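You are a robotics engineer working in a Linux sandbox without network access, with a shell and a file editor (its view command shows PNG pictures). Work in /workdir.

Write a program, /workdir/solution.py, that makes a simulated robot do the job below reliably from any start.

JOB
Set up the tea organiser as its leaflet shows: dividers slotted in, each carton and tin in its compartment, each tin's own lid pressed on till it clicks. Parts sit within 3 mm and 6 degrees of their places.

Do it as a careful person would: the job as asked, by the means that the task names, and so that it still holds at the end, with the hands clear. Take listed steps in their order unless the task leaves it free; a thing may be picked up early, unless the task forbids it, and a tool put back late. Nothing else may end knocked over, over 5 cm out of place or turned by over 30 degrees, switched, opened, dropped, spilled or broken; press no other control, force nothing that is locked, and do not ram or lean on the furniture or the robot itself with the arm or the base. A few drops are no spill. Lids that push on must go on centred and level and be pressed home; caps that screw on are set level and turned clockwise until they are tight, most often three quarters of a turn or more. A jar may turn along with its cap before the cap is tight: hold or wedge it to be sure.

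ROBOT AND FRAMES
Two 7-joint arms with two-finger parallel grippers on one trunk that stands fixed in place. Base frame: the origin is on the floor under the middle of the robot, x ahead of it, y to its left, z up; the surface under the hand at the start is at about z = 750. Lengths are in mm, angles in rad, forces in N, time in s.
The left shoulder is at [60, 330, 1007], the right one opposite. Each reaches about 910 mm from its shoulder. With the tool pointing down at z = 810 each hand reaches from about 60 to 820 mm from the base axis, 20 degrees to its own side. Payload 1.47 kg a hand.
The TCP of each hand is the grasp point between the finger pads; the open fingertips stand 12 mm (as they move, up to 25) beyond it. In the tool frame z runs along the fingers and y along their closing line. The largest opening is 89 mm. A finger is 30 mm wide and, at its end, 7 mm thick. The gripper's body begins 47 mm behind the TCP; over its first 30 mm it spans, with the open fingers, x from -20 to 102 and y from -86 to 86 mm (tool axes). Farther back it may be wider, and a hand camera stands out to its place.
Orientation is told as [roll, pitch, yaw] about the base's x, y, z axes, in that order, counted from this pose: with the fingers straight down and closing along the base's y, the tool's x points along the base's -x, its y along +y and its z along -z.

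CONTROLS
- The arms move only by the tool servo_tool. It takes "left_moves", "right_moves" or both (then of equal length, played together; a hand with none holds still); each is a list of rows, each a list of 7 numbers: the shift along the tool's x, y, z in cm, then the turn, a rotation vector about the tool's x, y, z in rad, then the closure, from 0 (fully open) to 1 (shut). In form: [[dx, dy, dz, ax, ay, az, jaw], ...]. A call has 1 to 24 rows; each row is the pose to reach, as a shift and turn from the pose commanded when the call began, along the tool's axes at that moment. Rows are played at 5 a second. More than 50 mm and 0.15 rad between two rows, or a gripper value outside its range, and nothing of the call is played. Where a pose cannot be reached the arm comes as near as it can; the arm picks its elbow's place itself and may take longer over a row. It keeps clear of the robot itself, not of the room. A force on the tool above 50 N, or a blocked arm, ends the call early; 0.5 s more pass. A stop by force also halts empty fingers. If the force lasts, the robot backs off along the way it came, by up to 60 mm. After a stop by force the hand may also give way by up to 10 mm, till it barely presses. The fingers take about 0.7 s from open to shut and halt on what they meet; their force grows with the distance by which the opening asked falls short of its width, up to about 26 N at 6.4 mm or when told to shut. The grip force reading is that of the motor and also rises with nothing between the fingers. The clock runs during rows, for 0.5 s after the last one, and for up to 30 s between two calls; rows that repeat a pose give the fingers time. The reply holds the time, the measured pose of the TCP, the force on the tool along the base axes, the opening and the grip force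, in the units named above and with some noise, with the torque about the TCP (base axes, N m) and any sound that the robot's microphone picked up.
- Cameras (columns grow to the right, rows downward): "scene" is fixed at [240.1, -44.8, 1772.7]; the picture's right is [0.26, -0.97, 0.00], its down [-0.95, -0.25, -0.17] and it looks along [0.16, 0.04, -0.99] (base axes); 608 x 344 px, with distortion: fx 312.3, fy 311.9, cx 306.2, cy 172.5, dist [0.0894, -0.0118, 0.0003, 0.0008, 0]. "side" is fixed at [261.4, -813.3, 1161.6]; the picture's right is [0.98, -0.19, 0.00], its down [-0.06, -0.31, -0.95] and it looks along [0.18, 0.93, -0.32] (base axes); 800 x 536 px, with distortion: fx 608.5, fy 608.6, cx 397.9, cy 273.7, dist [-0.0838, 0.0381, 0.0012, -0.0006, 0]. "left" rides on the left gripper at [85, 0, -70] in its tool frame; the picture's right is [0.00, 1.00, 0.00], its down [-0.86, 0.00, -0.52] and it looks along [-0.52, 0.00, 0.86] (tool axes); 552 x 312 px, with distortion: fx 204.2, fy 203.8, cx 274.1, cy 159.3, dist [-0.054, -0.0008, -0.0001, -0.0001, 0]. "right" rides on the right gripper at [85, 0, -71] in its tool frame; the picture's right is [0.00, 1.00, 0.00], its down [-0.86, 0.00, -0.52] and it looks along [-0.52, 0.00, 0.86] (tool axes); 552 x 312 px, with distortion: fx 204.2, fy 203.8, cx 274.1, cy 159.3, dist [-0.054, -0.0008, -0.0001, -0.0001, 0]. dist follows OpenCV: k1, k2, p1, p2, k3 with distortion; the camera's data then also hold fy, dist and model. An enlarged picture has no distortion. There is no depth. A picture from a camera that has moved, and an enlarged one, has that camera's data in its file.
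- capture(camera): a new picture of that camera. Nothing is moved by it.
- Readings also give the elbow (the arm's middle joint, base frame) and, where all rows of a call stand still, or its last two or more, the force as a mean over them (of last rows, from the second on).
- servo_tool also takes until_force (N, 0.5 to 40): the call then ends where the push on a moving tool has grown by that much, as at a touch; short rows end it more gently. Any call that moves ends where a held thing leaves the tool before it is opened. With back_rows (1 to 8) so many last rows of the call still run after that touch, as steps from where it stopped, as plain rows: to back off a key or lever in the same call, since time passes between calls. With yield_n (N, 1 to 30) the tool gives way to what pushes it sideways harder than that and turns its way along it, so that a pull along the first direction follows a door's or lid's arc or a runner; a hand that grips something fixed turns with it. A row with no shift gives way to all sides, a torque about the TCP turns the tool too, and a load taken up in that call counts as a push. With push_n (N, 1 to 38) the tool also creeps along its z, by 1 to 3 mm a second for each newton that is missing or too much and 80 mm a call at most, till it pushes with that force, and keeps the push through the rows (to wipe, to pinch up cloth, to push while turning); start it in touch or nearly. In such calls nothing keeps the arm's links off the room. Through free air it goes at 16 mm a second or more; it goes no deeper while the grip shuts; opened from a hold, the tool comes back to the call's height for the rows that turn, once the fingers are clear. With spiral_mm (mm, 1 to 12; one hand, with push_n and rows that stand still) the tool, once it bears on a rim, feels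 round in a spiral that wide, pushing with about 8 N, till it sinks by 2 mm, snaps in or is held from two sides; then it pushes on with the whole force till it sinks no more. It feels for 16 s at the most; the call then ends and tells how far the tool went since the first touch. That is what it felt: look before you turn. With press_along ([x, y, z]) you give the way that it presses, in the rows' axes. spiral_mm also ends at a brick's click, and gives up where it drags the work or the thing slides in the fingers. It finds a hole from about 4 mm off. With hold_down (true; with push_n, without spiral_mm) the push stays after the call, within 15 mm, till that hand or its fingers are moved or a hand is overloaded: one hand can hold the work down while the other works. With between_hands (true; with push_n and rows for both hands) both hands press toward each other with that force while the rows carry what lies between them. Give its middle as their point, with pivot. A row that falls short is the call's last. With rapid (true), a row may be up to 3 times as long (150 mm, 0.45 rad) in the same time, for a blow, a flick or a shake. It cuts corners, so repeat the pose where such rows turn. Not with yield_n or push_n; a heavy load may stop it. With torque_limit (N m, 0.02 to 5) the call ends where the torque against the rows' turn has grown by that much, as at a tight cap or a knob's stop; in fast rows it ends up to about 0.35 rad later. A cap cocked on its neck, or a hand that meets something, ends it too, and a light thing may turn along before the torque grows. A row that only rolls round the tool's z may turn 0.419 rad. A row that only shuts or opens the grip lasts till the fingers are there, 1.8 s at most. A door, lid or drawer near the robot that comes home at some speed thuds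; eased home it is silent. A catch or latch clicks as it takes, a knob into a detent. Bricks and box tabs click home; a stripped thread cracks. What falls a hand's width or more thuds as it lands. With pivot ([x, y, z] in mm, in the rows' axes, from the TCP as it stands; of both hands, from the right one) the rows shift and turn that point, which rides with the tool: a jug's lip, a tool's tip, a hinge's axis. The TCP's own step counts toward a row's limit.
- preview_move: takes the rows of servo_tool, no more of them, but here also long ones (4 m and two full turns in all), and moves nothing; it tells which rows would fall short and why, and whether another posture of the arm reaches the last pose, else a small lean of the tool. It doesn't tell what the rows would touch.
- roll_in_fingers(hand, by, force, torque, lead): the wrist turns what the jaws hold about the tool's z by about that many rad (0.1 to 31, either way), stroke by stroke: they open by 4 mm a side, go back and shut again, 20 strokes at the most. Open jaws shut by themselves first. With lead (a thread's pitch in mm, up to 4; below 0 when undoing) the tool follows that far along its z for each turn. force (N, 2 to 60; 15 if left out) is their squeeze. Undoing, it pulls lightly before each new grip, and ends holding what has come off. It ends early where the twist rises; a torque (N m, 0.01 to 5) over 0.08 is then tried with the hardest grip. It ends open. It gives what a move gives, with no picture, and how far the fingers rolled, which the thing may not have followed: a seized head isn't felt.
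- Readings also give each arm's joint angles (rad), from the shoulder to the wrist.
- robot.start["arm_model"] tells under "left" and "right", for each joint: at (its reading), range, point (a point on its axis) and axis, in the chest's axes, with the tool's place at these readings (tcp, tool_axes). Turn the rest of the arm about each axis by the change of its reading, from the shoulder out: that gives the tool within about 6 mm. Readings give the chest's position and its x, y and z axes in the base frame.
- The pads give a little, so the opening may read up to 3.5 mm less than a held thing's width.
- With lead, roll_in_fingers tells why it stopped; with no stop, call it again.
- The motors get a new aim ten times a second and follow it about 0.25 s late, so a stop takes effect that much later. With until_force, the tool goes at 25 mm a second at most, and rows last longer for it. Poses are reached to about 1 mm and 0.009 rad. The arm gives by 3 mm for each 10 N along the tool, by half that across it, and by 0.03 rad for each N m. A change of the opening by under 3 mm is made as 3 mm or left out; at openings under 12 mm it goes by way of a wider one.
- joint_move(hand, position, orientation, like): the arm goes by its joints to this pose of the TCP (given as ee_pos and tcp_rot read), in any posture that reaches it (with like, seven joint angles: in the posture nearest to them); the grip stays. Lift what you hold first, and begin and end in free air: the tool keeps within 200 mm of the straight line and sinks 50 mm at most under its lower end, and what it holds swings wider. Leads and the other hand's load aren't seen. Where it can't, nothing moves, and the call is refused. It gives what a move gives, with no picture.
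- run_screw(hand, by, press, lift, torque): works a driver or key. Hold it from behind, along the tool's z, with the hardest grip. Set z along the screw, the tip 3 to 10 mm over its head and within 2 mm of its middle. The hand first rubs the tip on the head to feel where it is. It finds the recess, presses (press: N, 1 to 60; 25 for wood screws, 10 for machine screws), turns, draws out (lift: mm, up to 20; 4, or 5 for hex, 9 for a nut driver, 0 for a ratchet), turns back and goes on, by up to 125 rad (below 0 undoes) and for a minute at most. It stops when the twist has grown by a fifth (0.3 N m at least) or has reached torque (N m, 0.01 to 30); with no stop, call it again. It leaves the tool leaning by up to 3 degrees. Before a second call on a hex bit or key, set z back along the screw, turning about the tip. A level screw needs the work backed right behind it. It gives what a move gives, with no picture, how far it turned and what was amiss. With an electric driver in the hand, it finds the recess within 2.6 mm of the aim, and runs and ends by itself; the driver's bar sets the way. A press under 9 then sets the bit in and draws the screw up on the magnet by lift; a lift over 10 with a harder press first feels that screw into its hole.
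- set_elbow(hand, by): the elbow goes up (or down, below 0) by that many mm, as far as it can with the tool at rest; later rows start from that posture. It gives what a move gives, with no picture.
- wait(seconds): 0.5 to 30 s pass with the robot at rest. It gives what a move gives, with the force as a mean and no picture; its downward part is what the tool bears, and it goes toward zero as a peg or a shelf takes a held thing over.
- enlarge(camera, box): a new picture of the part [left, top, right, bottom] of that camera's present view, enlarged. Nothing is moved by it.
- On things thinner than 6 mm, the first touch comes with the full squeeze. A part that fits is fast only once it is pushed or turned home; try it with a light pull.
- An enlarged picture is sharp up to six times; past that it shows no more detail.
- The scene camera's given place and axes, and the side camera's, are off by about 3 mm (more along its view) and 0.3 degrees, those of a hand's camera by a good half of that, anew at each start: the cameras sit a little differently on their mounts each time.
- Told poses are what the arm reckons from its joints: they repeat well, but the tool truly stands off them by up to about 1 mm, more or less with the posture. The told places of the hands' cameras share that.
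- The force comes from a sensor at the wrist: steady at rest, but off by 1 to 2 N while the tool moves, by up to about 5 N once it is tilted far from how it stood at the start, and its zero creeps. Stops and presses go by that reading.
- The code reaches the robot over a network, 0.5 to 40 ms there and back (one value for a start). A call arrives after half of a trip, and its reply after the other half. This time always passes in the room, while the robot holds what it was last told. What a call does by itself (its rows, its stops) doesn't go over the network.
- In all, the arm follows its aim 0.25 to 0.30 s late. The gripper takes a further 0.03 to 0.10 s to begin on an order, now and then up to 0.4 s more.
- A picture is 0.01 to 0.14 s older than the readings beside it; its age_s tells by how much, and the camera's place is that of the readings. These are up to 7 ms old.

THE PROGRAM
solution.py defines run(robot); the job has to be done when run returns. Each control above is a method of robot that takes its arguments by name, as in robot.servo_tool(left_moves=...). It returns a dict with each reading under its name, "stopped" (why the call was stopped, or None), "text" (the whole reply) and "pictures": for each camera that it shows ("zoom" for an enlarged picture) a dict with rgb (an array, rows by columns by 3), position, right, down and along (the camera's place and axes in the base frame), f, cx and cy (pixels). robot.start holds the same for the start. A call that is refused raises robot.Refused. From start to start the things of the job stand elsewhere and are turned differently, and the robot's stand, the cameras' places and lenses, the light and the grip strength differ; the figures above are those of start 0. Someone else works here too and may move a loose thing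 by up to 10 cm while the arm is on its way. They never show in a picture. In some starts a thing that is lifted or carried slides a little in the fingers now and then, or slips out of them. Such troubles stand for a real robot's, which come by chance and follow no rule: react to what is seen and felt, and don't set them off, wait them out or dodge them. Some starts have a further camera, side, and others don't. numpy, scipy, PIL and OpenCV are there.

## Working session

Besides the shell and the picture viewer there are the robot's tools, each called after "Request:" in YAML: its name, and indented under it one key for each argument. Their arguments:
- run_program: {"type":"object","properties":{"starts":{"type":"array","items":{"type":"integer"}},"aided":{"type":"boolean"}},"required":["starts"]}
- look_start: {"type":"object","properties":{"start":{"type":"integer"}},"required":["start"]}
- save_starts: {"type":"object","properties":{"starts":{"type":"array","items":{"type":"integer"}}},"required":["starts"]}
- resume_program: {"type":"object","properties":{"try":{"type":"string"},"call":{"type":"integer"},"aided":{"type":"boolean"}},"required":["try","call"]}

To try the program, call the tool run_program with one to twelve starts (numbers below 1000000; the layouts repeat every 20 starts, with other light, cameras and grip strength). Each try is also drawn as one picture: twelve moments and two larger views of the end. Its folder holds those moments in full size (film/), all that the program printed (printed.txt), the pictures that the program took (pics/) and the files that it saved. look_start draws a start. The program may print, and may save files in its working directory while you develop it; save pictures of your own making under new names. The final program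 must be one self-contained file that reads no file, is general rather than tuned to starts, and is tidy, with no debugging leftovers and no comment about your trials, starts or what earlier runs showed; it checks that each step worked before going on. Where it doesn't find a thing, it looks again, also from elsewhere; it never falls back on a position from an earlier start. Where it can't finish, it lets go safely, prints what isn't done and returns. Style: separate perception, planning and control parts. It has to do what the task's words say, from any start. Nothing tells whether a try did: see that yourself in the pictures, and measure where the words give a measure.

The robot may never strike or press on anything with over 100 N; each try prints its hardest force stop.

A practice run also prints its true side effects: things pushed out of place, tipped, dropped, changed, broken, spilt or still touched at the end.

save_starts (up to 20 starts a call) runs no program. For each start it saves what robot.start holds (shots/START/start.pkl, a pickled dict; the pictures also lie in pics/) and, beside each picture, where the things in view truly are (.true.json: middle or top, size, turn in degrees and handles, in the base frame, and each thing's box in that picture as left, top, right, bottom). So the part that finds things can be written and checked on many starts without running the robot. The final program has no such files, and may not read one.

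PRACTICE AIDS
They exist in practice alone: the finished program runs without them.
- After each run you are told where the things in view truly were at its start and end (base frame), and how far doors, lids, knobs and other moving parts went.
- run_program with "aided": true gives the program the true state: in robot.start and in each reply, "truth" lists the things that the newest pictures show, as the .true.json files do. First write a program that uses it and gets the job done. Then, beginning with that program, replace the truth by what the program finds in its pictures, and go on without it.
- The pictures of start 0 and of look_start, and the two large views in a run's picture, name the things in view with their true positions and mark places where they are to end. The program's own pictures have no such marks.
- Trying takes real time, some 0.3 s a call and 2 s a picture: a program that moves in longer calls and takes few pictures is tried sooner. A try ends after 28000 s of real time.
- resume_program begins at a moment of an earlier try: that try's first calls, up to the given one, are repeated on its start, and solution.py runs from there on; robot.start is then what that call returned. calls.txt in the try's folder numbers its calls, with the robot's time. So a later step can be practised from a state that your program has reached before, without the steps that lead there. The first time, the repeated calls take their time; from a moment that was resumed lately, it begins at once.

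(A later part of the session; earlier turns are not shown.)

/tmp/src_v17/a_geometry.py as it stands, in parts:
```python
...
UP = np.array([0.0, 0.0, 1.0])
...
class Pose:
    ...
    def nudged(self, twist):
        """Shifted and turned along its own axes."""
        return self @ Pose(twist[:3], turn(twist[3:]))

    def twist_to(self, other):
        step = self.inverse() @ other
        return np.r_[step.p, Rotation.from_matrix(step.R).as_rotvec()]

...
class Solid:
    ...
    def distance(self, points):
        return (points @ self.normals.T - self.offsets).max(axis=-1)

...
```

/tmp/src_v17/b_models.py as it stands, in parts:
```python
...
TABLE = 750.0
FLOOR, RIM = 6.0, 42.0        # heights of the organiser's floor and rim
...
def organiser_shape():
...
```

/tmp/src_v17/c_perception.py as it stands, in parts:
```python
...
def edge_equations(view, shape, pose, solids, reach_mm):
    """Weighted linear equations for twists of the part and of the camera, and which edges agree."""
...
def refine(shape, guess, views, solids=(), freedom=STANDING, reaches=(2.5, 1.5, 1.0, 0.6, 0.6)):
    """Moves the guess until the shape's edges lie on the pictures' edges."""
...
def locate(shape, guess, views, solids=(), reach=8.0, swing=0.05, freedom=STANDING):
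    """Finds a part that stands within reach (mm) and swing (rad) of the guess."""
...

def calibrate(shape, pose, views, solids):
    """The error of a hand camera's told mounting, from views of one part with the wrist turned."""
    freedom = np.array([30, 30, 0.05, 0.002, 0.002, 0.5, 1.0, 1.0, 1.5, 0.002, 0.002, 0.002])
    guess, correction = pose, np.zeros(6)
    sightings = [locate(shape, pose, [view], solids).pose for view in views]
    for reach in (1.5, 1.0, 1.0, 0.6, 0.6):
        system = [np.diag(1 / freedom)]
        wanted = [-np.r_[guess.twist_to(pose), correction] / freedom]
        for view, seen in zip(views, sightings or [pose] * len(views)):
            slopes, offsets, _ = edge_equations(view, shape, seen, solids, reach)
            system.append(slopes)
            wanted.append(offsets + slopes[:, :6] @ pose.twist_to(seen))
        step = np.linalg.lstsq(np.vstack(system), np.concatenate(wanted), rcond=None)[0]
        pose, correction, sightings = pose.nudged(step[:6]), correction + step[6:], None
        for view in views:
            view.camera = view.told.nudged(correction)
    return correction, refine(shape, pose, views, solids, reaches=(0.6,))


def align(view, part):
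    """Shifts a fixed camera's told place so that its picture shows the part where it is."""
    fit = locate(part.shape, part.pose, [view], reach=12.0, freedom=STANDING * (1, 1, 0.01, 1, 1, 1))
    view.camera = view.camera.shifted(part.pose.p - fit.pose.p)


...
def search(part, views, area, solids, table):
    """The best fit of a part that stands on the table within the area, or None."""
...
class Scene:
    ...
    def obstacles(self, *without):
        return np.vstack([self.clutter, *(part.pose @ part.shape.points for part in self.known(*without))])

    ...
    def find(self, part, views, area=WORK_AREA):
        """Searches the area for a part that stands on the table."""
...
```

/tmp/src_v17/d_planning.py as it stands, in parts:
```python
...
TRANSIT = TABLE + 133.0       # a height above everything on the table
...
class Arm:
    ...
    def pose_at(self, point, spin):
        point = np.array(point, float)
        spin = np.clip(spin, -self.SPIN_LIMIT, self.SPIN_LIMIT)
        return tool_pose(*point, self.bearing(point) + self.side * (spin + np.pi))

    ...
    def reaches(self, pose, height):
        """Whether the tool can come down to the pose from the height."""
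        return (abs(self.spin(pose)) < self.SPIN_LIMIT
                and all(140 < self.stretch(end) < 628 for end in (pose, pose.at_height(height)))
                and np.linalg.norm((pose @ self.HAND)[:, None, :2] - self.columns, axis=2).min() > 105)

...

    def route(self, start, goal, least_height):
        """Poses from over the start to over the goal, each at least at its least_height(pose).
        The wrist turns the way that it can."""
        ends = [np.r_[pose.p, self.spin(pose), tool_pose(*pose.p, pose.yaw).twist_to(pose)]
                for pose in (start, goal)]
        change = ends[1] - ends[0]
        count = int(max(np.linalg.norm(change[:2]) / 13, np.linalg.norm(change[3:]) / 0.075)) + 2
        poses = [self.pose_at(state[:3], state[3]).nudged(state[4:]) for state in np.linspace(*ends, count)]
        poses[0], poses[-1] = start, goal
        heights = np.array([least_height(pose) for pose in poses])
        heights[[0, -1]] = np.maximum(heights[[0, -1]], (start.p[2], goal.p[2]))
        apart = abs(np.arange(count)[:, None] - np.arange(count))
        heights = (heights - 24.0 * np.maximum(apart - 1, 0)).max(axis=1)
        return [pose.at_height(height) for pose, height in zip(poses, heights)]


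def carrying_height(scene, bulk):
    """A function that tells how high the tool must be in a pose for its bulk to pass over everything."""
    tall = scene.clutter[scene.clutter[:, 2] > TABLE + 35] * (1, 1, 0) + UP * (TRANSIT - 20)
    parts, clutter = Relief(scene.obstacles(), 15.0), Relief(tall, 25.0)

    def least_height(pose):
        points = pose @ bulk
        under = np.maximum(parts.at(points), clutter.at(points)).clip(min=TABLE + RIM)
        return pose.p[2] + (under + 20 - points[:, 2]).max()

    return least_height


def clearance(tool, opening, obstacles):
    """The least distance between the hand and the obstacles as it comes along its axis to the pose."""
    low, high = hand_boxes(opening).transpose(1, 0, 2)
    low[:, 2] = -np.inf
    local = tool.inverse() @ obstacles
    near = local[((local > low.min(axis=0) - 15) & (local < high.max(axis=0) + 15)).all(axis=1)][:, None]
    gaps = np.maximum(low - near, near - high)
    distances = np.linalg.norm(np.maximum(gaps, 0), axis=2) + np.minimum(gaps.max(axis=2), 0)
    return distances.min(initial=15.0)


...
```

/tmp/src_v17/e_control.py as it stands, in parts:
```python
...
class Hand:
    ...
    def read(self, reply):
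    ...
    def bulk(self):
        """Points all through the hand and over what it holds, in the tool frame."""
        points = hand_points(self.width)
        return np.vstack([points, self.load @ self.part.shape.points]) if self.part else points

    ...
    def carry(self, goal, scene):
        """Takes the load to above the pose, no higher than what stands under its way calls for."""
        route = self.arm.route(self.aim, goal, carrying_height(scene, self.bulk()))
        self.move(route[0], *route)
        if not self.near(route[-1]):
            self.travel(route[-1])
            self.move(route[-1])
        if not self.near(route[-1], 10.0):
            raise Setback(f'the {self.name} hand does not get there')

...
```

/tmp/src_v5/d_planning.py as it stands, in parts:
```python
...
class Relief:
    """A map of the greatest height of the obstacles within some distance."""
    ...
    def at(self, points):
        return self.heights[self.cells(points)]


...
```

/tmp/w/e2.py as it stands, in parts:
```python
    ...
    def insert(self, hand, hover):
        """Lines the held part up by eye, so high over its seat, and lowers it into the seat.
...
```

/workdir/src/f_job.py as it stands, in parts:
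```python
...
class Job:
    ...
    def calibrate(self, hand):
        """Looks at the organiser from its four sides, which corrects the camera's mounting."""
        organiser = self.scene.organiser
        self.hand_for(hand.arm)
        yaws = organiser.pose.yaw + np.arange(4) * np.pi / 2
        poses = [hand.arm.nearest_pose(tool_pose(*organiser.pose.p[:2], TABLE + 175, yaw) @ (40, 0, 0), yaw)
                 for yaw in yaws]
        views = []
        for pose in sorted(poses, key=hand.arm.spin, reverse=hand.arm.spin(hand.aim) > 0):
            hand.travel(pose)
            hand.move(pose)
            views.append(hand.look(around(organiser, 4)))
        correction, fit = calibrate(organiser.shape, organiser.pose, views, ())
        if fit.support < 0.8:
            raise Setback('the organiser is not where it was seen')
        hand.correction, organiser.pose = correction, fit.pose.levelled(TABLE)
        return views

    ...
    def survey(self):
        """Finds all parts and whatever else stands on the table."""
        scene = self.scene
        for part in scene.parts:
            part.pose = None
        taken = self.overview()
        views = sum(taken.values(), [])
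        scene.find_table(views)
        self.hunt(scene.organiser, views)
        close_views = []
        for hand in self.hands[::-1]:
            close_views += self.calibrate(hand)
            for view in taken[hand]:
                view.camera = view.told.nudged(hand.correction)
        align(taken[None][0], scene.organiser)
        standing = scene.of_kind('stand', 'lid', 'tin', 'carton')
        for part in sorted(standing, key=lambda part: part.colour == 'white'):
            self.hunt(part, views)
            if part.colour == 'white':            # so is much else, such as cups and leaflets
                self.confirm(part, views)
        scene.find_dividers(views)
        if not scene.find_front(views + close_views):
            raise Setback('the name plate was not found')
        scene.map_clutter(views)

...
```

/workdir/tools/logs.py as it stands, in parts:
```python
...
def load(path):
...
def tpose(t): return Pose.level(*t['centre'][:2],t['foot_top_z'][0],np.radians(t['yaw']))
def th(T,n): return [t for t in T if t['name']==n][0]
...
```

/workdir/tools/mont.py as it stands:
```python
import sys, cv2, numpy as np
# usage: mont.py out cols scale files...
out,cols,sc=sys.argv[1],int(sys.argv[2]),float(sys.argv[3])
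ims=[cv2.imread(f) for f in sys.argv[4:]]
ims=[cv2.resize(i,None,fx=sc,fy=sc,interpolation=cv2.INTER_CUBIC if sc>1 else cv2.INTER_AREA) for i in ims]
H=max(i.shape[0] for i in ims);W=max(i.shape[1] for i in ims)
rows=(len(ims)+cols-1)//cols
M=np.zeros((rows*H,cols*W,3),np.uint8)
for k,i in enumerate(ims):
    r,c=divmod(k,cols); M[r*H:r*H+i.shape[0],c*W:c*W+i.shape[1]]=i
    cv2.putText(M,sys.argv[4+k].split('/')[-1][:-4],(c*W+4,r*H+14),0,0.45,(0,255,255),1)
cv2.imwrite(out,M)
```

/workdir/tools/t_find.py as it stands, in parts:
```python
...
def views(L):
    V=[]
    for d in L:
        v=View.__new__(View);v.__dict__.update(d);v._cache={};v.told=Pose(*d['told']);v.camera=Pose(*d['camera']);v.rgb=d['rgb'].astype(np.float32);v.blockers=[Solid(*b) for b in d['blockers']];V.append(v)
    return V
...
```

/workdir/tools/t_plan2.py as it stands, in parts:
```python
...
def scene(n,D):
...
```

```bash
cd /workdir && python3 - <<'E'
p='src/c_perception.py';s=open(p).read()
a=s.index('def calibrate(shape, pose, views, solids):');b=s.index('def align(view, part):')
new='''def remount(views, correction):
    for view in views:
        view.camera = view.told.nudged(correction)


def fit_mounting(shape, guess, views, correction):
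    """Improves the correction of a hand camera's mounting together with the pose of a part in its views."""
    freedom, pose = np.array([30, 30, 0.05, 0.002, 0.002, 0.5, 1.0, 1.0, 1.5, 0.002, 0.002, 0.002]), guess
    remount(views, correction)
    sightings = [locate(shape, pose, [view]).pose for view in views]
    for reach in (1.5, 1.0, 1.0, 0.6, 0.6):
        system = [np.diag(1 / freedom)]
        wanted = [-np.r_[guess.twist_to(pose), correction] / freedom]
        for view, seen in zip(views, sightings or [pose] * len(views)):
            slopes, offsets, _ = edge_equations(view, shape, seen, (), reach)
            system.append(slopes)
            wanted.append(offsets + slopes[:, :6] @ pose.twist_to(seen))
        step = np.linalg.lstsq(np.vstack(system), np.concatenate(wanted), rcond=None)[0]
        pose, correction, sightings = pose.nudged(step[:6]), correction + step[6:], None
        remount(views, correction)
    return correction, refine(shape, pose, views, reaches=(0.6,))


def calibrate(shape, pose, views):
    """The error of a hand camera's told mounting, from views of one part with the wrist turned.
    It is largest along the view, so the fit sets out from several depths."""
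    fits = [fit_mounting(shape, pose, views, depth * np.eye(6)[2]) for depth in (0, -4, 4, -8, 8)]
    correction, fit = max(fits, key=lambda found: found[1].support)
    remount(views, correction)
    return correction, fit


'''
open(p,'w').write(s[:a]+new+s[b:])
p='src/f_job.py';s=open(p).read()
s=s.replace("calibrate(organiser.shape, organiser.pose, views, ())","calibrate(organiser.shape, organiser.pose, views)")
old='''            for view in taken[hand]:
                view.camera = view.told.nudged(hand.correction)
'''
assert old in s
s=s.replace(old,"            remount(taken[hand], hand.correction)\n")
open(p,'w').write(s)
E
nproc; cat > /tmp/tcal.py <<'E'
import sys,glob,time;sys.path.insert(0,'/workdir/tools')
from logs import *
from multiprocessing import Pool
cv2.setNumThreads(1)
def one(path):
    try: V,T=load(path)
    except Exception as e: return []
    if not T: return []
    out=[];rng=np.random.default_rng(abs(hash(path))%1000);shape=organiser_shape()
    try:o=tpose(th(T,'tea organiser'))
    except: return []
    for h in('left','right'):
        C=[v for v in V if getattr(v,'tag','')=='calibrate' and v.hand==h][:4]
        if len(C)<4: continue
        g=o.nudged([*rng.normal(0,1.5,2),0,0,0,rng.normal(0,0.01)]);t=time.process_time()
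        c,f=calibrate(shape,g,C);t=time.process_time()-t
        # synthetic: true camera + a 1.6x wide error
        e=rng.normal(0,1,6)*[2.2,2.2,4.2,.004,.004,.004]
        true=[v.camera for v in C]
        for v,cam in zip(C,true): v.told=cam.nudged(-e)
        c2,f2=calibrate(shape,g,C)
        out.append((path.split('/')[-2],h,c[:3],f.support,e[:3],np.linalg.norm(f2.pose.p-f.pose.p),(c2-e)[:3],f2.support,t))
    return out
if __name__=='__main__':
    P=sorted(glob.glob('/workdir/runs/*/log.pkl'));seen={}
    for p in P: seen[p.split('_start')[1]]=p
    R=sum(Pool(4).map(one,list(seen.values()),1),[])
    print(len(R),'time',np.mean([r[-1] for r in R]))
    for r in sorted(R,key=lambda r:r[3])[:8]: print(*r[:4])
    print()
    for r in sorted(R,key=lambda r:r[7]-r[3])[:10]: print(*r[:2],'%.2f'%r[3],'e',r[4],'dpos %.2f'%r[5],r[6],'%.2f'%r[7])
E
time OMP_NUM_THREADS=1 timeout 570 python3 /tmp/tcal.py
```

```text
2
real	9m30.021s
user	0m0.947s
sys	0m0.133s
```

```bash
cd /workdir && cat runs/077_start136/calls.txt | sed -n 285,345p | awk '{printf "%s %s %s | ", $1,$2,$4} END {print ""}' | fold -w 200; ls runs/077_start136/pics | grep png | wc -l; ls runs/077_start136/film; ls runs/077_start136/pics | grep png | tr '\n' ' ' | cut -c1-2600
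```

```text
285 433.2 enlarge | 286 434.5 servo_tool | 287 436.4 servo_tool | 288 438.2 servo_tool | 289 440.6 servo_tool | 290 442.2 servo_tool | 291 443.4 servo_tool | 292 444.7 servo_tool | 293 446.8 joint_mov
e | 294 446.8 enlarge | 295 449.6 joint_move | 296 449.6 enlarge | 297 453.0 joint_move | 298 453.0 enlarge | 299 461.5 joint_move | 300 461.5 enlarge | 301 465.1 joint_move | 302 465.2 capture | 303 
470.4 joint_move | 304 470.4 capture | 305 474.6 joint_move | 306 477.8 joint_move | 307 477.9 capture | 308 483.1 joint_move | 309 483.1 capture | 310 504.6 joint_move | 311 505.6 servo_tool | 312 50
9.7 joint_move | 313 509.8 enlarge | 314 512.9 joint_move | 315 512.9 enlarge | 316 516.0 joint_move | 317 516.0 enlarge | 318 524.9 joint_move | 319 525.0 enlarge | 320 528.1 joint_move | 321 528.2 c
apture | 322 533.4 joint_move | 323 533.4 capture | 324 537.9 joint_move | 325 544.0 joint_move | 326 544.0 capture | 327 549.2 joint_move | 328 549.3 capture | 329 571.2 joint_move | 330 572.2 servo_
tool | 331 576.1 joint_move | 332 576.1 enlarge | 333 578.9 joint_move | 334 578.9 enlarge | 335 582.4 joint_move | 336 582.4 enlarge | 337 590.4 joint_move | 338 590.4 enlarge | 339 593.8 joint_move 
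| 340 593.8 capture | 341 599.1 joint_move | 342 599.1 capture | 343 603.4 joint_move | 344 608.8 joint_move | 345 608.8 capture | 
268
00_0s.png
01_56s.png
02_101s.png
03_165s.png
04_262s.png
05_367s.png
06_603s.png
07_801s.png
08_1021s.png
09_1293s.png
10_1516s.png
11_1820s.png
000_left.png 000_right.png 000_scene.png 000_side.png 003_zoom.png 006_right.png 009_right.png 013_left.png 016_left.png 020_zoom.png 025_zoom.png 029_zoom.png 034_zoom.png 041_zoom.png 045_zoom.png 050_zoom.png 055_zoom.png 062_zoom.png 064_zoom.png 067_zoom.png 071_zoom.png 075_zoom.png 088_zoom.png 089_zoom.png 090_zoom.png 092_zoom.png 093_zoom.png 094_zoom.png 096_zoom.png 098_zoom.png 100_zoom.png 111_zoom.png 112_zoom.png 116_zoom.png 118_zoom.png 120_zoom.png 123_zoom.png 126_zoom.png 140_zoom.png 141_zoom.png 142_zoom.png 144_zoom.png 145_zoom.png 146_zoom.png 148_zoom.png 150_zoom.png 152_zoom.png 163_zoom.png 164_zoom.png 166_zoom.png 169_zoom.png 182_zoom.png 183_zoom.png 184_zoom.png 187_zoom.png 188_zoom.png 189_zoom.png 191_zoom.png 205_zoom.png 206_zoom.png 210_zoom.png 212_zoom.png 214_zoom.png 218_zoom.png 221_zoom.png 228_zoom.png 229_zoom.png 230_zoom.png 232_zoom.png 238_zoom.png 239_zoom.png 242_zoom.png 245_zoom.png 255_zoom.png 257_zoom.png 259_zoom.png 262_zoom.png 265_zoom.png 269_zoom.png 270_zoom.png 272_zoom.png 273_zoom.png 280_zoom.png 281_zoom.png 283_zoom.png 286_zoom.png 292_zoom.png 293_zoom.png 295_zoom.png 296_zoom.png 302_zoom.png 303_zoom.png 306_zoom.png 308_zoom.png 311_zoom.png 314_zoom.png 316_zoom.png 318_zoom.png 320_zoom.png 324_zoom.png 333_zoom.png 335_zoom.png 337_zoom.png 340_zoom.png 342_right.png 344_right.png 347_left.png 349_left.png 354_zoom.png 356_zoom.png 358_zoom.png 360_zoom.png 362_right.png 365_right.png 368_left.png 370_left.png 375_zoom.png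 377_zoom.png 379_zoom.png 381_zoom.png 383_right.png 385_right.png 389_left.png 391_left.png 396_zoom.png 398_zoom.png 400_zoom.png 402_zoom.png 404_right.png 406_right.png 410_left.png 412_left.png 416_zoom.png 418_zoom.png 420_zoom.png 423_zoom.png 425_right.png 427_right.png 430_left.png 432_left.png 437_zoom.png 439_zoom.png 441_zoom.png 443_zoom.png 445_right.png 447_right.png 450_left.png 453_left.png 457_zoom.png 459_zoom.png 461_zoom.png 464_zoom.png 466_right.png 468_right.png 471_left.png 473_left.png 478_zoom.png 480_zoom.png 482_zoom.png 484_zoom.png 486_right.png 488_right.png 491_left.png 493_left.png 498_zoom.png 500_zoom.png 502_zoom.png 504_zoom.png 506_right.png 508_right.png 511_left.png 513_left.png 518_zoom.png 520_zoom.png 522_zoom.png 524_zoom.png 526_right.png 528_right.png 531_left.png 533_left.png 538_zoom.png 540_zoom.png 542_zoom.png 544_zoom.png 546_right.png 548_right.png 551_left.png 553_left.png 558_zoom.png 560_zoom.png 562_zoom.png 564_zoom.png 566_right.png 568_right.png 571_left.png 573_left.png 578_zoom.png 580_zoom.pn
```

```bash
cd /workdir && pkill -f tcal.py; python3 - <<'E'
s=open('/tmp/tcal.py').read()
a=s.index("    R=sum(")
s=s[:a]+'''    for p in list(seen.values())[::-1][:45]:
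        for r in one(p): print(*r[:2],r[2],'%.2f'%r[3],'e',r[4],'dpos %.2f'%r[5],r[6],'%.2f'%r[7],'t%.0f'%r[8],flush=True)
'''
open('/tmp/tcal.py','w').write(s)
E
OMP_NUM_THREADS=1 OPENBLAS_NUM_THREADS=1 nohup python3 /tmp/tcal.py > /tmp/tcal.out 2>&1 &
cd /workdir; P=runs/077_start136/pics; python3 tools/mont.py /tmp/m136.png 4 0.8 $P/314_zoom.png $P/316_zoom.png $P/318_zoom.png $P/320_zoom.png $P/324_zoom.png $P/333_zoom.png $P/335_zoom.png $P/337_zoom.png $P/340_zoom.png $P/342_right.png $P/344_right.png $P/347_left.png; sed -n 268,294p runs/077_start136/calls.txt | awk '{printf "%s %s %s | ", $1,$2,$4} END {print ""}'
```

```text
268 403.1 joint_move | 269 403.1 enlarge | 270 406.1 joint_move | 271 406.1 enlarge | 272 409.4 joint_move | 273 409.4 enlarge | 274 413.0 joint_move | 275 418.3 joint_move | 276 418.4 enlarge | 277 422.1 joint_move | 278 422.1 enlarge | 279 424.3 joint_move | 280 424.3 enlarge | 281 427.1 joint_move | 282 427.1 enlarge | 283 428.6 servo_tool | 284 433.2 servo_tool | 285 433.2 enlarge | 286 434.5 servo_tool | 287 436.4 servo_tool | 288 438.2 servo_tool | 289 440.6 servo_tool | 290 442.2 servo_tool | 291 443.4 servo_tool | 292 444.7 servo_tool | 293 446.8 joint_move | 294 446.8 enlarge | 
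```

View /tmp/m136.png

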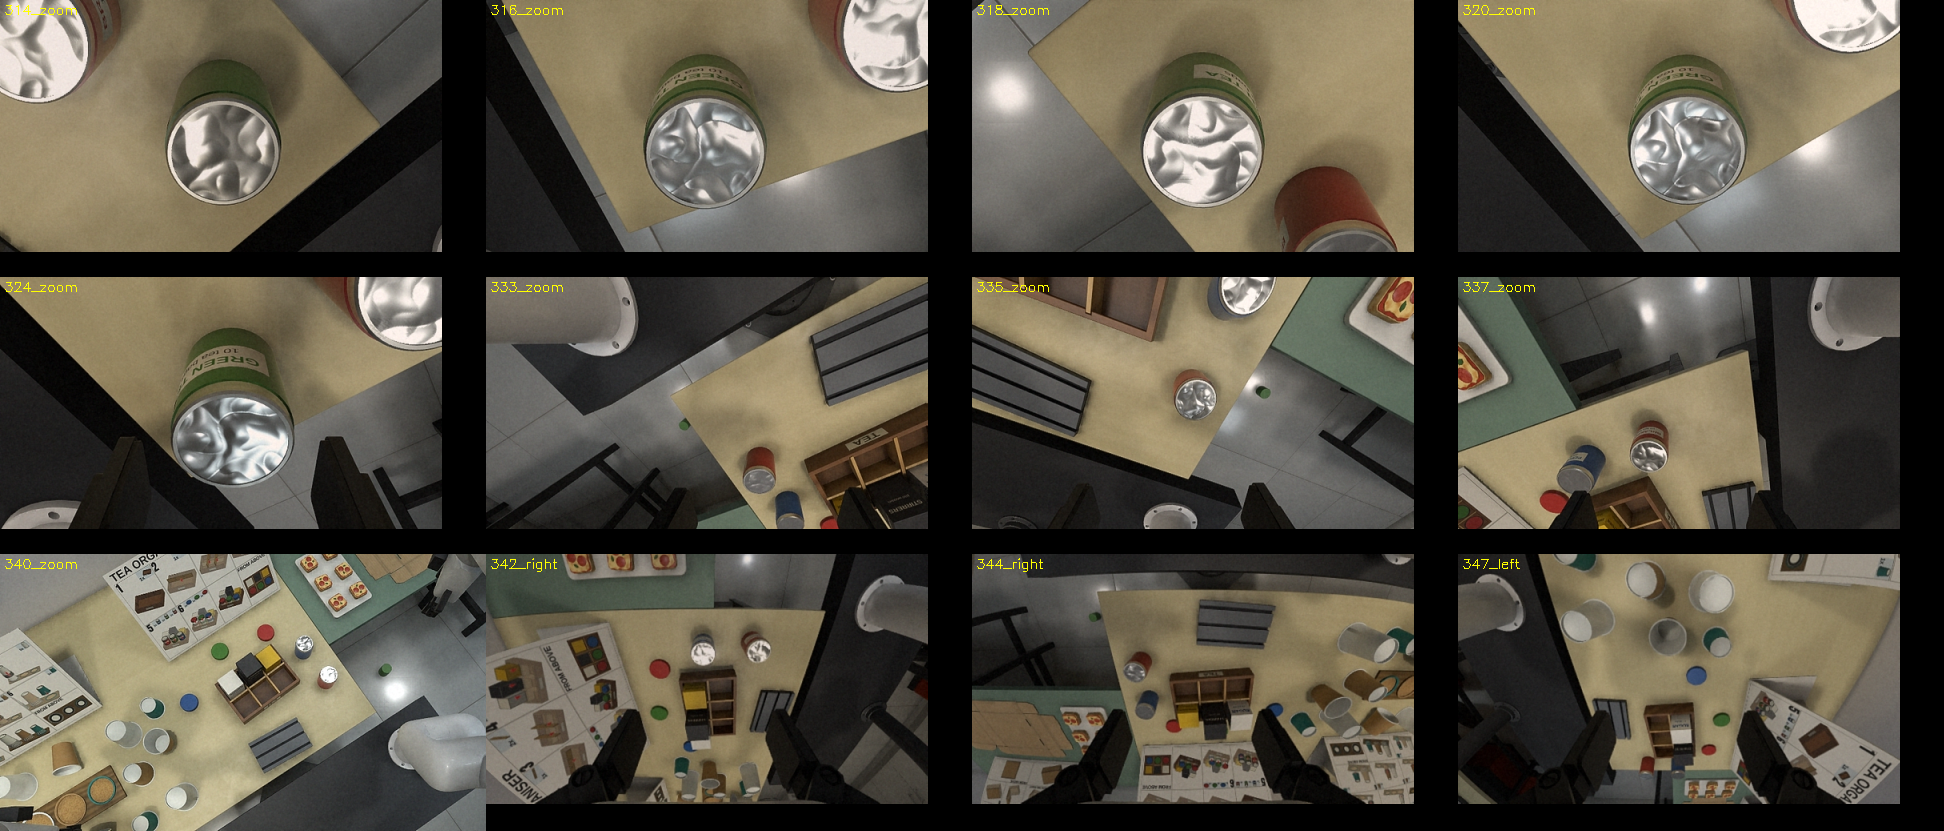

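```bash
cd /workdir && cat > tools/slips.py <<'E'
import glob,re,sys,numpy as np
kind=sys.argv[1];seen=set()
for p in sorted(glob.glob('/workdir/runs/*/trace.txt')):
    L=open(p).read().split('\n')
    for i,l in enumerate(L):
        m=re.search(r'MOVE FAILED (.*) it slipped',l)
        if not m or kind not in m.group(1): continue
        sv=[x for x in L[max(0,i-40):i] if re.match(r'\d+ t\d+    [sj] ',x)]
        if not sv or 'harness' in sv[-1]: continue
        pos=lambda x:np.array(re.search(r'\[([^\]]*)\]',x.split('}')[-1]).group(1).split(','),float)
        tk=[j for j in range(max(0,i-90),i) if ' take ' in L[j]]
        st=pos([x for x in L[:tk[-1]] if re.match(r'\d+ t\d+    [sj] ',x)][-1]) if tk else np.zeros(3)
        dt=int(sv[-1].split()[1][1:])-int(L[tk[-1]].split()[1][1:]) if tk else -1
        rf=[x for x in L[i:i+160] if 'REFIND '+m.group(1) in x and 'true' in x]
        e=pos(sv[-1]);t=re.search(r'true \[([^\]]*)\] (\S+) (\S+)',rf[0]) if rf else None
        end=np.array(t.group(1).split(','),float) if t else None
        print(p.split('/')[-2],m.group(1),'from',st.round(),'dt',dt,'rise %.0f run %.0f'%(e[2]-st[2],np.linalg.norm((e-st)[:2])),'->',*((end,'tilt',t.group(3),'away %.0f'%np.linalg.norm((end-e)[:2])) if t else ['?']))
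E
python3 tools/slips.py tin; cat /tmp/tcal.out | head; cat > solution.py <<'E'
import numpy as np
def run(robot):
    s=robot.start
    print(s['right_ee_pos'],s['right_tcp_rot'],s['right_grip_width'],s['text'][s['text'].find('chest axes'):][60:500])
    for k in range(7):
        r=robot.capture(camera='scene');print(r['clock'],[(t['name'][:5],t['centre'],t['tilt']) for t in r['truth'] if t['name'] in('green tea tin','red tea tin')]);robot.wait(seconds=0.5)
E
```

```text
027_start0 red tin from [ 447. -200.  822.] dt 2 rise 56 run 0 -> [ 485. -190.  776.] tilt 90 away 39
027_start1 green tin from [ 362. -163.  822.] dt 2 rise 60 run 0 -> [ 358. -182.  783.] tilt 0 away 19
027_start1 green tin from [ 358. -182.  822.] dt 3 rise 63 run 60 -> [ 381. -173.  783.] tilt 0 away 40
027_start1 red tin from [ 472. -200.  822.] dt 3 rise 62 run 33 -> [ 426. -562.   26.] tilt 90 away 397
028_start23 green tin from [ 263. -174.  823.] dt 2 rise 62 run 13 -> [ 242. -231.  776.] tilt 90 away 73
030_start25 green tin from [ 260. -206.  822.] dt 3 rise 62 run 75 -> [ 208. -208.  776.] tilt 90 away 114
030_start25 green tin from [ 213. -222.  790.] dt 2 rise 65 run 0 -> [ 144. -258.  766.] tilt 90 away 78
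034_start12 green tin from [ 314. -187.  823.] dt 2 rise 61 run 5 -> [ 313. -187.  783.] tilt 0 away 6
034_start12 blue tin from [ 430. -251.  822.] dt 1 rise 50 run 0 -> [ 422. -244.  783.] tilt 0 away 10
034_start43 green tin from [ 262. -175.  823.] dt 1 rise 56 run 1 -> [ 279. -205.  776.] tilt 90 away 35
041_start68 green tin from [325. -88. 823.] dt 4 rise 61 run 88 -> [ 560. -235.  776.] tilt 90 away 288
076_start82 red tin from [ 480. -159.  822.] dt 5 rise 94 run 100 -> [ 427. -197.  781.] tilt 78 away 151
076_start82 red tin from [ 446. -164.  822.] dt 2 rise 62 run 58 -> [ 453. -132.  783.] tilt 0 away 25
078_start137 left [-0.362 -1.984  5.628] 0.93 e [-1.365  0.353 -0.503] dpos 0.07 [ 0.206 -0.199  0.125] 0.93 t5
076_start131 left [1.71  1.18  3.372] 0.93 e [ 1.129 -0.122 -2.211] dpos 0.08 [-0.894  0.348  0.116] 0.94 t4
076_start131 right [0.22  1.777 0.193] 0.92 e [-1.358  0.595 -2.489] dpos 0.01 [-0.245 -0.037  0.004] 0.93 t4
```

Request:
resume_program:
  try: "077_start136"
  call: 289
  aided: true

```text
start 136: the program crashed; ended at 441 s after 1 calls; force stops 0; side effects: tea tin green on the floor; picture: runs/079_start136/film.png
truly, at the start (base frame, mm): tea organiser middle [455.0, -57.0, 771.0], turned -85.0 degrees; long divider middle [304.0, -18.0, 772.0], turned -93.0 degrees; short divider middle [234.0, -14.0, 772.0], turned -93.0 degrees; short divider middle [269.0, -16.0, 772.0], turned -93.0 degrees; red tea tin middle [356.0, -234.0, 783.0], turned 11.0 degrees; green tea tin middle [268.0, -254.0, 783.0], turned 177.0 degrees; blue tea tin middle [474.0, -230.0, 783.0], turned 25.0 degrees; sugar carton middle [404.0, 165.0, 794.0], turned -173.0 degrees; stirrer carton middle [608.0, 72.0, 806.0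], turned -18.0 degrees; sweetener carton middle [309.0, 180.0, 784.0], turned -168.0 degrees; red tin lid middle [586.0, -166.0, 755.0], turned -78.0 degrees; green tin lid middle [610.0, -15.0, 755.0], turned -21.0 degrees; blue tin lid middle [521.0, 144.0, 755.0], turned 171.0 degrees; large paper cup middle [293.0, 290.0, 796.0], turned -43.0 degrees; medium paper cup middle [453.0, 265.0, 789.0], turned -70.0 degrees; divider stand middle [269.0, -16.0, 757.0], turned -93.0 degrees
truly, at the end (base frame, mm): tea organiser middle [455.0, -56.0, 771.0], turned -85.0 degrees; long divider middle [455.0, -56.0, 774.0], turned -85.0 degrees; short divider middle [458.0, -88.0, 774.0], turned -175.0 degrees; short divider middle [452.0, -23.0, 774.0], turned -175.0 degrees; red tea tin middle [358.0, -236.0, 783.0], turned 2.0 degrees; green tea tin middle [351.0, -390.0, 520.0], turned -177.0 degrees; blue tea tin middle [474.0, -230.0, 783.0], turned 25.0 degrees; sugar carton middle [482.0, 12.0, 800.0], turned -175.0 degrees; stirrer carton middle [488.0, -54.0, 812.0], turned 5.0 degrees; sweetener carton middle [493.0, -117.0, 790.0], turned -175.0 degrees; red tin lid middle [586.0, -166.0, 755.0], turned -78.0 degrees; green tin lid middle [610.0, -15.0, 755.0], turned -21.0 degrees; blue tin lid middle [521.0, 144.0, 755.0], turned 171.0 degrees; divider stand middle [269.0, -16.0, 757.0], turned -93.0 degrees; small paper cup middle [288.0, 410.0, 780.0], turned -43.0 degrees; medium paper cup middle [413.0, 360.0, 789.0], turned -43.0 degrees
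[283.8, -233.7, 906.3] [0.003, -0.002, -1.962] 2.0 , [0.0001, 0.0001, 1.0]]
stopped in row 11 (right hand): the held thing left the tool; the commanded pose is now the measured one
Traceback (most recent call last):
  File "solution.py", line 6, in run
    r=robot.capture(camera='scene');print(r['clock'],[(t['name'][:5],t['centre'],t['tilt']) for t in r['truth'] if t['name'] in('green tea tin','red tea tin')]);robot.wait(seconds=0.5)
                                          ~^^^^^^^^^
KeyError: 'clock'
```

```bash
cd /workdir && cat tools/x_drop.py; cat src/a_geometry.py | sed -n 1,166p; sed -n '/^class Relief/,/^def /p' src/c_perception.py; cat /tmp/tcal.out | wc -l
```

```text
# practice harness: opens the fingers during the first carry of a part
DROP_KINDS={'divider':0.8,'carton':0,'tin':0,'lid':0};DROPPED=set()
_carry=Hand.carry
def _cr(s,goal,scene):
    rng=CTX.setdefault('rng',np.random.default_rng(int(abs(s.robot.start['left_ee_pos'][0])*1000+abs(s.robot.start['pictures']['scene']['position'][0])*77)))
    part=s.part
    if part.name not in DROPPED:
        DROPPED.add(part.name)
        if rng.random()<DROP_KINDS[part.kind]:
            at=int(rng.integers(5,20))
            def drop(k):
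                key=s.name+'_moves';rows=k[key];i=min(at,len(rows)-3)
                c=float(np.clip(1-(s.width+14)/89,0,1))
                k[key]=rows[:i]+[r[:6]+[c] for r in rows[i:i+3]]
                CTX['drop']=None;tr('DROP',part.name,'row',i);return True
            CTX['drop']=drop
    return _carry(s,goal,scene)
Hand.carry=_cr
"""Sets up the tea organiser as its leaflet shows.

Order of work: long divider, short dividers, cartons, tins, lids.  Lengths are in mm, angles in
rad, forces in N.  The file has these parts: geometry, models, perception, planning, control, job.
"""
from collections import Counter
from contextlib import suppress
from dataclasses import dataclass
from functools import cached_property
from itertools import islice, product

import cv2
import numpy as np
from scipy import ndimage
from scipy.spatial import ConvexHull
from scipy.spatial.transform import Rotation
from scipy.stats import siegelslopes

# ======================================================================================
# Geometry
# ======================================================================================

UP = np.array([0.0, 0.0, 1.0])


def turn(rotvec):
    return Rotation.from_rotvec(rotvec).as_matrix()


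def wrap(angle, period=2 * np.pi):
    return (angle + period / 2) % period - period / 2


class Pose:
    """A rigid frame: origin p and axes R (as columns)."""

    def __init__(self, p=(0, 0, 0), R=np.eye(3)):
        self.p, self.R = np.array(p, float), np.array(R, float)

    @staticmethod
    def level(x, y, z, yaw=0.0):
        return Pose((x, y, z), turn(UP * yaw))

    def __matmul__(self, other):
        if isinstance(other, Pose):
            return Pose(self.p + self.R @ other.p, self.R @ other.R)
        return np.asarray(other, float) @ self.R.T + self.p

    def inverse(self):
        return Pose(-self.R.T @ self.p, self.R.T)

    def shifted(self, by):
        return Pose(self.p + by, self.R)

    def at_height(self, z):
        return Pose((*self.p[:2], z), self.R)

    def backed(self, distance):
        """Drawn back against its own z."""
        return self.shifted(-distance * self.R[:, 2])

    def levelled(self, z):
        return Pose.level(*self.p[:2], z, self.yaw)

    def nudged(self, twist):
        """Shifted and turned along its own axes."""
        return self @ Pose(twist[:3], turn(twist[3:]))

    def twist_to(self, other):
        step = self.inverse() @ other
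        return np.r_[step.p, Rotation.from_matrix(step.R).as_rotvec()]

    @property
    def yaw(self):
        return np.arctan2(-self.R[0, 1], self.R[1, 1])

    @property
    def tilt(self):
        return np.arccos(min(1.0, abs(self.R[2, 2])))


class Solid:
    """A convex body, the meet of the half spaces normal . x < offset."""

    def __init__(self, normals, offsets):
        self.normals, self.offsets = np.array(normals, float), np.array(offsets, float)

    @staticmethod
    def box(low, high):
        return Solid(np.vstack([np.eye(3), -np.eye(3)]), np.r_[high, np.negative(low)])

    @staticmethod
    def cylinder(radius, bottom, top):
        return Solid(np.vstack([circle(1, 0, 32), UP, -UP]), np.r_[[radius] * 32, top, -bottom])

    def placed(self, pose, margin=0.0):
        normals = self.normals @ pose.R.T
        return Solid(normals, self.offsets + normals @ pose.p + margin)

    def distance(self, points):
        return (points @ self.normals.T - self.offsets).max(axis=-1)

    def entry(self, eye, points):
        """Where the sight lines from the eye (0) to the points (1) enter the body; inf if they do not."""
        start = self.normals @ eye - self.offsets
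        rate = points @ self.normals.T - self.offsets - start
        crossing = -start / np.where(rate == 0, 1e-9, rate)
        enter = np.where(rate < 0, crossing, 0).max(axis=-1)
        leave = np.where(rate >= 0, crossing, 1).min(axis=-1)
        return np.where(enter < leave, enter, np.inf)


def first_hit(solids, eye, points):
    """Where the sight lines from the eye (0) to the points (1) meet the first solid; 1 if none."""
    nearest = np.ones(points.shape[:-1])
    for solid in solids:
        nearest = np.minimum(nearest, solid.entry(eye, points))
    return nearest


def unit(vectors):
    return vectors / (np.linalg.norm(vectors, axis=-1, keepdims=True) + 1e-9)


def axes_from(first, second):
    """Right-angled axes: one along the first vector, the next toward the second."""
    third = unit(np.cross(first, second))
    return np.column_stack([unit(first), np.cross(third, unit(first)), third])


def circle(radius, z, count):
    angles = np.arange(count) * 2 * np.pi / count
    return np.c_[radius * np.cos(angles), radius * np.sin(angles), np.full(count, z)]


def line_edge(a, b, spacing=5.0):
    """Samples of a straight edge, as rows of point and tangent, keeping off its two ends."""
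    a, b = np.array(a, float), np.array(b, float)
    length = np.linalg.norm(b - a)
    count = max(1, int(length / spacing))
    points = a + np.outer((np.arange(count) + 0.5) / count, b - a)
    return np.c_[points, np.tile((b - a) / length, (count, 1))]


def loop_edge(corners, spacing=5.0):
    pairs = zip(corners, np.roll(corners, -1, axis=0))
    return np.vstack([line_edge(a, b, spacing) for a, b in pairs])


def rectangle(half_x, half_y, z):
    return np.array([(half_x, half_y, z), (-half_x, half_y, z),
                     (-half_x, -half_y, z), (half_x, -half_y, z)], float)


def circle_edge(radius, z, count=48):
    return np.c_[circle(radius, z, count), np.cross(UP, circle(1, 0, count))]


def box_edges(half_x, half_y, height, spacing=5.0):
    foot, top = rectangle(half_x, half_y, 0), rectangle(half_x, half_y, height)
    uprights = [line_edge(a, b, spacing) for a, b in zip(foot, top)]
    return np.vstack([loop_edge(foot, spacing), loop_edge(top, spacing), *uprights])


def grid(*axes):
    return np.stack(np.meshgrid(*axes, indexing='ij'), axis=-1)
class Relief:
    """A map of the greatest height of the obstacles within some distance."""
    CELL = 5.0
    CORNERS = WORK_AREA + [[-250], [250]]

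    def __init__(self, obstacles, distance):
        heights = np.full((np.ptp(self.CORNERS, axis=0) / self.CELL + 1).astype(int), TABLE)
        np.maximum.at(heights, self.cells(obstacles), obstacles[:, 2])
        span = np.arange(-(distance // self.CELL), distance // self.CELL + 1) * self.CELL
        disc = np.hypot(span[:, None], span) <= distance + 2
        self.heights = ndimage.maximum_filter(heights, footprint=disc)

    def cells(self, points):
        cells = np.round((np.clip(points[..., :2], *self.CORNERS) - self.CORNERS[0]) / self.CELL).astype(int)
        return cells[..., 0], cells[..., 1]

    def at(self, points):
        return self.heights[self.cells(points)]


class Evidence:
    """What the views say about where a part lies among the rest of the scene."""
    CELL = 2.0

    def __init__(self, part, views, area, scene):
        self.shape, self.views, self.area = part.shape, views, area
        others = scene.known(part)
        solids = [solid for other in others for solid in other.solids()]
        self.depths = [view.depth([*solids, *view.blockers]) for view in views]
        if part.kind == 'lid':            # it goes over the tins' necks
            solids = scene.solids(part, *scene.of_kind('tin')) + [
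                tin.solids()[0] for tin in others if tin.kind == 'tin']
        colours = [part.colour, 'metal'] if part.kind == 'tin' else [part.colour]
        self.votes = [self.vote(view, colours, others, scene.table) for view in views]
        self.corner = area[0] - 100
        self.heights = self.ground(np.array([self.corner, area[1] + 100]), solids, scene)
        length, width, height = part.shape.size
        self.spacing = np.sqrt((length * width + (length + width) * height) / 60)
        points, self.normals = part.shape.skin(self.spacing)
        self.points = points - part.shape.middle
        self.bare = points[:, 2] > (LID_SEAT if part.kind == 'tin' else np.inf)
        self.blur(self.spacing)

    def ground(self, area, solids, scene):
        """A map of the heights on which a part could rest.  It falls away beyond the table,
        and leaves no room where other things stand."""
        spots = grid(*(np.arange(low, high, self.CELL) for low, high in area.T), [TABLE])[:, :, 0]
        heights = TABLE + 1e5 * (1 - first_hit(solids, spots.mean(axis=(0, 1)) + UP * 1e5, spots))
        taken = ndimage.minimum_filter(Relief(scene.clutter, 10.0).at(spots), 21) > TABLE + 35
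        beyond = np.maximum(scene.table.distance(spots) - 45, 0)
        return ndimage.minimum_filter(heights, 2) - beyond + 300 * taken

    @staticmethod
    def vote(view, colours, others, table):
        """Per pixel and colour: 1 for that colour, -1 for the table or a known part, between for all else.
        Beyond the table's top, greys tell nothing: they are the floor's colours too."""
        explained = np.maximum(view.mask('table'), view.mask('mat'))
        for other in others:
            own = view.silhouette(other.solids()) * view.surface(other)
            if other.kind == 'tin':       # its mouth is bare
                own *= 1 - view.silhouette(other.solids()[1:]) * view.mask(other.colour)
            explained = np.maximum(explained, own)
        top = Solid(np.vstack([table.normals, UP, -UP]), np.r_[table.offsets, TABLE, 1 - TABLE])
        on_top = view.silhouette([top])
        masks = np.dstack([view.mask(colour) * (on_top if colour in GREYS else 1) for colour in colours])
        return masks - 0.1 * (1 - masks) - 0.9 * explained[..., None]

    def blur(self, width):
        middle = np.array([*self.area.mean(axis=0), TABLE])
        self.blurred = [cv2.GaussianBlur(vote, (0, 0), max(0.5, width * view.pixels_per_mm(middle)))
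                        for view, vote in zip(self.views, self.votes)]

    def votes_at(self, points, bare=False):
        """For each view, its votes for the points, coloured or bare; 0 for those that it does not show."""
        for view, vote, depth in zip(self.views, self.blurred, self.depths):
            pixels = view.project(points)
            shown = (points - view.camera.p) @ view.camera.R[:, 2] < view.sample(depth, pixels) + 3
            votes = view.sample(vote, pixels).reshape(*shown.shape, -1)
            yield view, np.where(bare, votes[..., -1], votes[..., 0]) * (shown & view.contains(pixels))

    def gaps(self, points):
        """How high the points are over the table or the known part under them."""
        cells = np.round((points[..., :2] - self.corner) / self.CELL).astype(int)
        cells = np.clip(cells, 0, np.array(self.heights.shape) - 1)
        return points[..., 2] - self.heights[cells[..., 0], cells[..., 1]]

    def merit(self, middles, axes):
        """For each pose: the votes over its outline's area, less for sinking in or floating."""
        points = middles[:, None] + self.points @ axes.transpose(0, 2, 1)
        total = 0.0
        for view, votes in self.votes_at(points, self.bare):
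            toward = (unit(view.camera.p - middles)[:, None] @ axes)[:, 0]
            total = total + (votes * np.maximum(toward @ self.normals.T, 0)).sum(axis=1)
        typical = len(self.views) * np.linalg.norm(self.normals, axis=1).sum() / 4
        gaps = self.gaps(points)
        return (total / typical - 0.15 * np.clip(-gaps - 1.5, 0, 10).mean(axis=1)
                - 0.02 * np.maximum(gaps.min(axis=1) - self.spacing / 2, 0))

    def merit_of(self, pose):
        return self.merit((pose @ self.shape.middle)[None], pose.R[None])[0]


def likely_poses(shape, evidence, count):
45
```

```bash
cd /workdir && python3 - <<'E'
p='src/d_planning.py';s=open(p).read()
def sub(a,b):
    global s
    assert s.count(a)==1,a
    s=s.replace(a,b)
sub('''    def route(self, start, goal, least_height):
        """Poses from over the start to over the goal, each at least at its least_height(pose).
        The wrist turns the way that it can."""
''','''    def route(self, start, goal, least_height, bow=0.0):
        """Poses from over the start to over the goal, each at least at its least_height(pose).
        The way bends to the left by the bow, a share of its length.  The wrist turns the way that it can."""
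''')
sub('''        poses = [self.pose_at(state[:3], state[3]).nudged(state[4:]) for state in np.linspace(*ends, count)]
''','''        states = np.linspace(*ends, count)
        states[:, :3] += np.outer(bow * np.sin(np.linspace(0, np.pi, count)), np.cross(UP, change[:3]))
        poses = [self.pose_at(state[:3], state[3]).nudged(state[4:]) for state in states]
''')
a=s.index('def carrying_height(');b=s.index('def clearance(')
s=s[:a]+'''def carrying_height(scene, bulk, floor):
    """A function that tells how high the tool must be in a pose for its bulk to pass over everything."""
    tall = scene.clutter[scene.clutter[:, 2] > TABLE + 35] * (1, 1, 0) + UP * (TRANSIT - 20)
    parts, clutter = Relief(scene.obstacles(), 15.0), Relief(tall, 25.0)

    def least_height(pose):
        points = pose @ bulk
        under = np.maximum(parts.at(points), clutter.at(points)).clip(min=floor)
        return pose.p[2] + (under + 20 - points[:, 2]).max()

    return least_height


def plan_carry(scene, part, bulk, arm, start, goal):
    """The route on which a load that slips would fall least far, and farthest from the table's edge.
    A tin, which can roll off the table, keeps low till it has to pass over something."""
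    least_height = carrying_height(scene, bulk, TABLE if part.shape.barrel else TABLE + RIM)
    options = []
    for bow in (0.0, 0.12, -0.12, 0.24, -0.24, 0.36, -0.36):
        route = arm.route(start, goal, least_height, bow)
        if bow == 0 or all(arm.reaches(pose, pose.p[2]) for pose in route):
            falls = np.array([(pose @ bulk)[:, 2].min() - TABLE for pose in route])
            inland = np.maximum(-scene.table.distance(np.array([pose.p for pose in route])), 0)
            options.append(((1 + 2 * bow ** 2) * (falls / (100 + inland)).sum(), route))
    return min(options, key=lambda option: option[0])[1]


'''+s[b:]
open(p,'w').write(s)
p='src/e_control.py';s=open(p).read()
sub("route = self.arm.route(self.aim, goal, carrying_height(scene, self.bulk()))","route = plan_carry(scene, self.part, self.bulk(), self.arm, self.aim, goal)")
open(p,'w').write(s)
E
awk 'length>110' src/*.py; cat /tmp/tcal.out | awk '{print}' | python3 -c "
import sys,re
R=[]
for l in sys.stdin:
    m=re.search(r'\] ([0-9.]+) e .*dpos ([0-9.]+) .*\] ([0-9.]+) t',l);R.append((float(m[1]),float(m[3]),float(m[2]),l.strip()))
print(len(R),min(r[0] for r in R))
for r in sorted(R,key=lambda r:r[1]-r[0])[:6]: print(r[3])
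for r in sorted(R)[:4]: print(r[3])
"; sed -n 1,47p tools/t_plan2.py
```

```text
49 0.89
046_start85 right [ 0.735 -0.251 -2.479] 0.94 e [ 1.255 -0.461  3.945] dpos 0.02 [-0.617 -0.986 -0.214] 0.91 t3
043_start70 left [-0.093  1.627  2.638] 0.95 e [ 0.307 -4.368  3.995] dpos 0.03 [ 0.302 -0.679 -0.112] 0.92 t4
063_start120 right [0.843 1.364 2.124] 0.91 e [1.624 4.206 2.258] dpos 0.01 [-0.048 -0.603  0.063] 0.89 t3
056_start88 right [ 0.908  1.612 -3.085] 0.93 e [-1.312  0.475  4.569] dpos 0.02 [ 0.08  -0.704 -0.043] 0.91 t3
052_start91 left [0.839 1.679 2.301] 0.94 e [0.744 1.032 7.599] dpos 0.03 [-0.01   0.248  0.012] 0.92 t4
045_start76 right [ 1.759  1.931 -0.109] 0.94 e [ 5.202 -0.33   4.912] dpos 0.02 [-1.251 -0.045 -0.085] 0.92 t5
057_start89 right [ 0.126 -0.425 -2.598] 0.89 e [-0.656 -1.783 -0.984] dpos 0.01 [-1.03   0.051 -0.012] 0.90 t3
056_start88 left [0.273 1.02  1.557] 0.89 e [-1.699  2.718 -2.106] dpos 0.03 [ 0.77   0.276 -0.015] 0.90 t3
045_start79 left [-1.31  -0.287 -1.961] 0.90 e [-1.285 -2.857  4.395] dpos 0.02 [-0.542  0.458 -0.01 ] 0.90 t3
051_start86 right [ 0.42  -1.009 -2.877] 0.90 e [ 1.497 -0.305  4.225] dpos 0.02 [-0.472  0.29  -0.026] 0.90 t3
import sys,time,glob,os;sys.path.insert(0,'/workdir/tools')
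from logs import *
from d_planning import *
from t_survey import tname
arms=[Arm(-1),Arm(1)]
def cache():
    out={}
    for f in sorted(glob.glob('/workdir/runs/*/log.pkl')):
        n=int(f.split('start')[1].split('/')[0]);L,T=pickle.load(open(f,'rb'))
        if T and len(L)>8: out[n]=([L[3]]+[d for d in L[:9] if d['tag']=='overview'],T+[t for d in L[:9] for t in d.get('truth') or []])
    pickle.dump(out,open('/tmp/surveys.pkl','wb'))
def scene(n,D):
    import data
    L,_=D[n];V=[]
    for d in L:
        v=View.__new__(View);v.__dict__.update(d);v._cache={};v.told=Pose(*d['told']);v.camera=Pose(*d['camera']);v.rgb=d['rgb'].astype(np.float32);v.blockers=[Solid(*b) for b in d['blockers']];V.append(v)
    T=list({(t['name'],tuple(t['centre'])):t for t in D[n][1]}.values());S=Scene()
    sh=sorted([t for t in T if t['name']=='short divider'],key=lambda t:-t['centre'][0])
    for p in S.parts:
        if p.kind=='stand': p.pose=tpose(sh[0]).at_height(750)
        elif 'short' in p.name: p.pose=tpose(sh[-(p.name[0]=='r')])
        else: p.pose=tpose(th(T,tname(p)))
    S.find_table(V);S.map_clutter(V);return S
def plot(S):
    im=np.full((360,450,3),255,np.uint8);ob=S.obstacles();ob=ob[np.argsort(ob[:,2])]
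    for x,y,z in ob:
        h=int(np.clip((z-750)*2.2,0,255));cv2.circle(im,(int(250-y/2),int(445-x/2)),1,(255-h,80,h),-1)
    return im
def plans(S):
    out=[]
    for p in S.parts[5:]:
        pl=plan_move(S,p,arms,[])
        if pl is None: out.append(p.name+' NONE');p.pose=p.home.pose@p.place;continue
        a,b=p.pose@pl.grip,p.home.pose@pl.seat@pl.grip
        r=[clearance(a,pl.width+4.6,S.obstacles(p)),clearance(b,pl.width+4.6,S.obstacles(p,p.home))]
        out.append('%s%d/%d%s'%('RL'[pl.arm.side>0],*np.floor(r),'' if pl.grip.tilt<0.01 else '(%.2f)'%pl.grip.tilt))
        p.pose=p.home.pose@pl.seat
    return ' '.join(out)
def one(n):
    S=scene(n,pickle.load(open('/tmp/surveys.pkl','rb')));im=plot(S);cv2.putText(im,str(n),(5,350),0,0.8,(0,0,0),2)
    for p in S.parts[2:5]: p.pose=p.home.pose@p.place
    return im,'%d %s'%(n,plans(S))
if __name__=='__main__':
    if 'cache' in sys.argv: cache()
    from multiprocessing import Pool
    R=Pool(2).map(one,sorted(pickle.load(open('/tmp/surveys.pkl','rb'))),1)
    print(*[r[1] for r in R],sep='\n');os.makedirs('/tmp/v',exist_ok=True);mont([r[0][:300,:400] for r in R],5)
```

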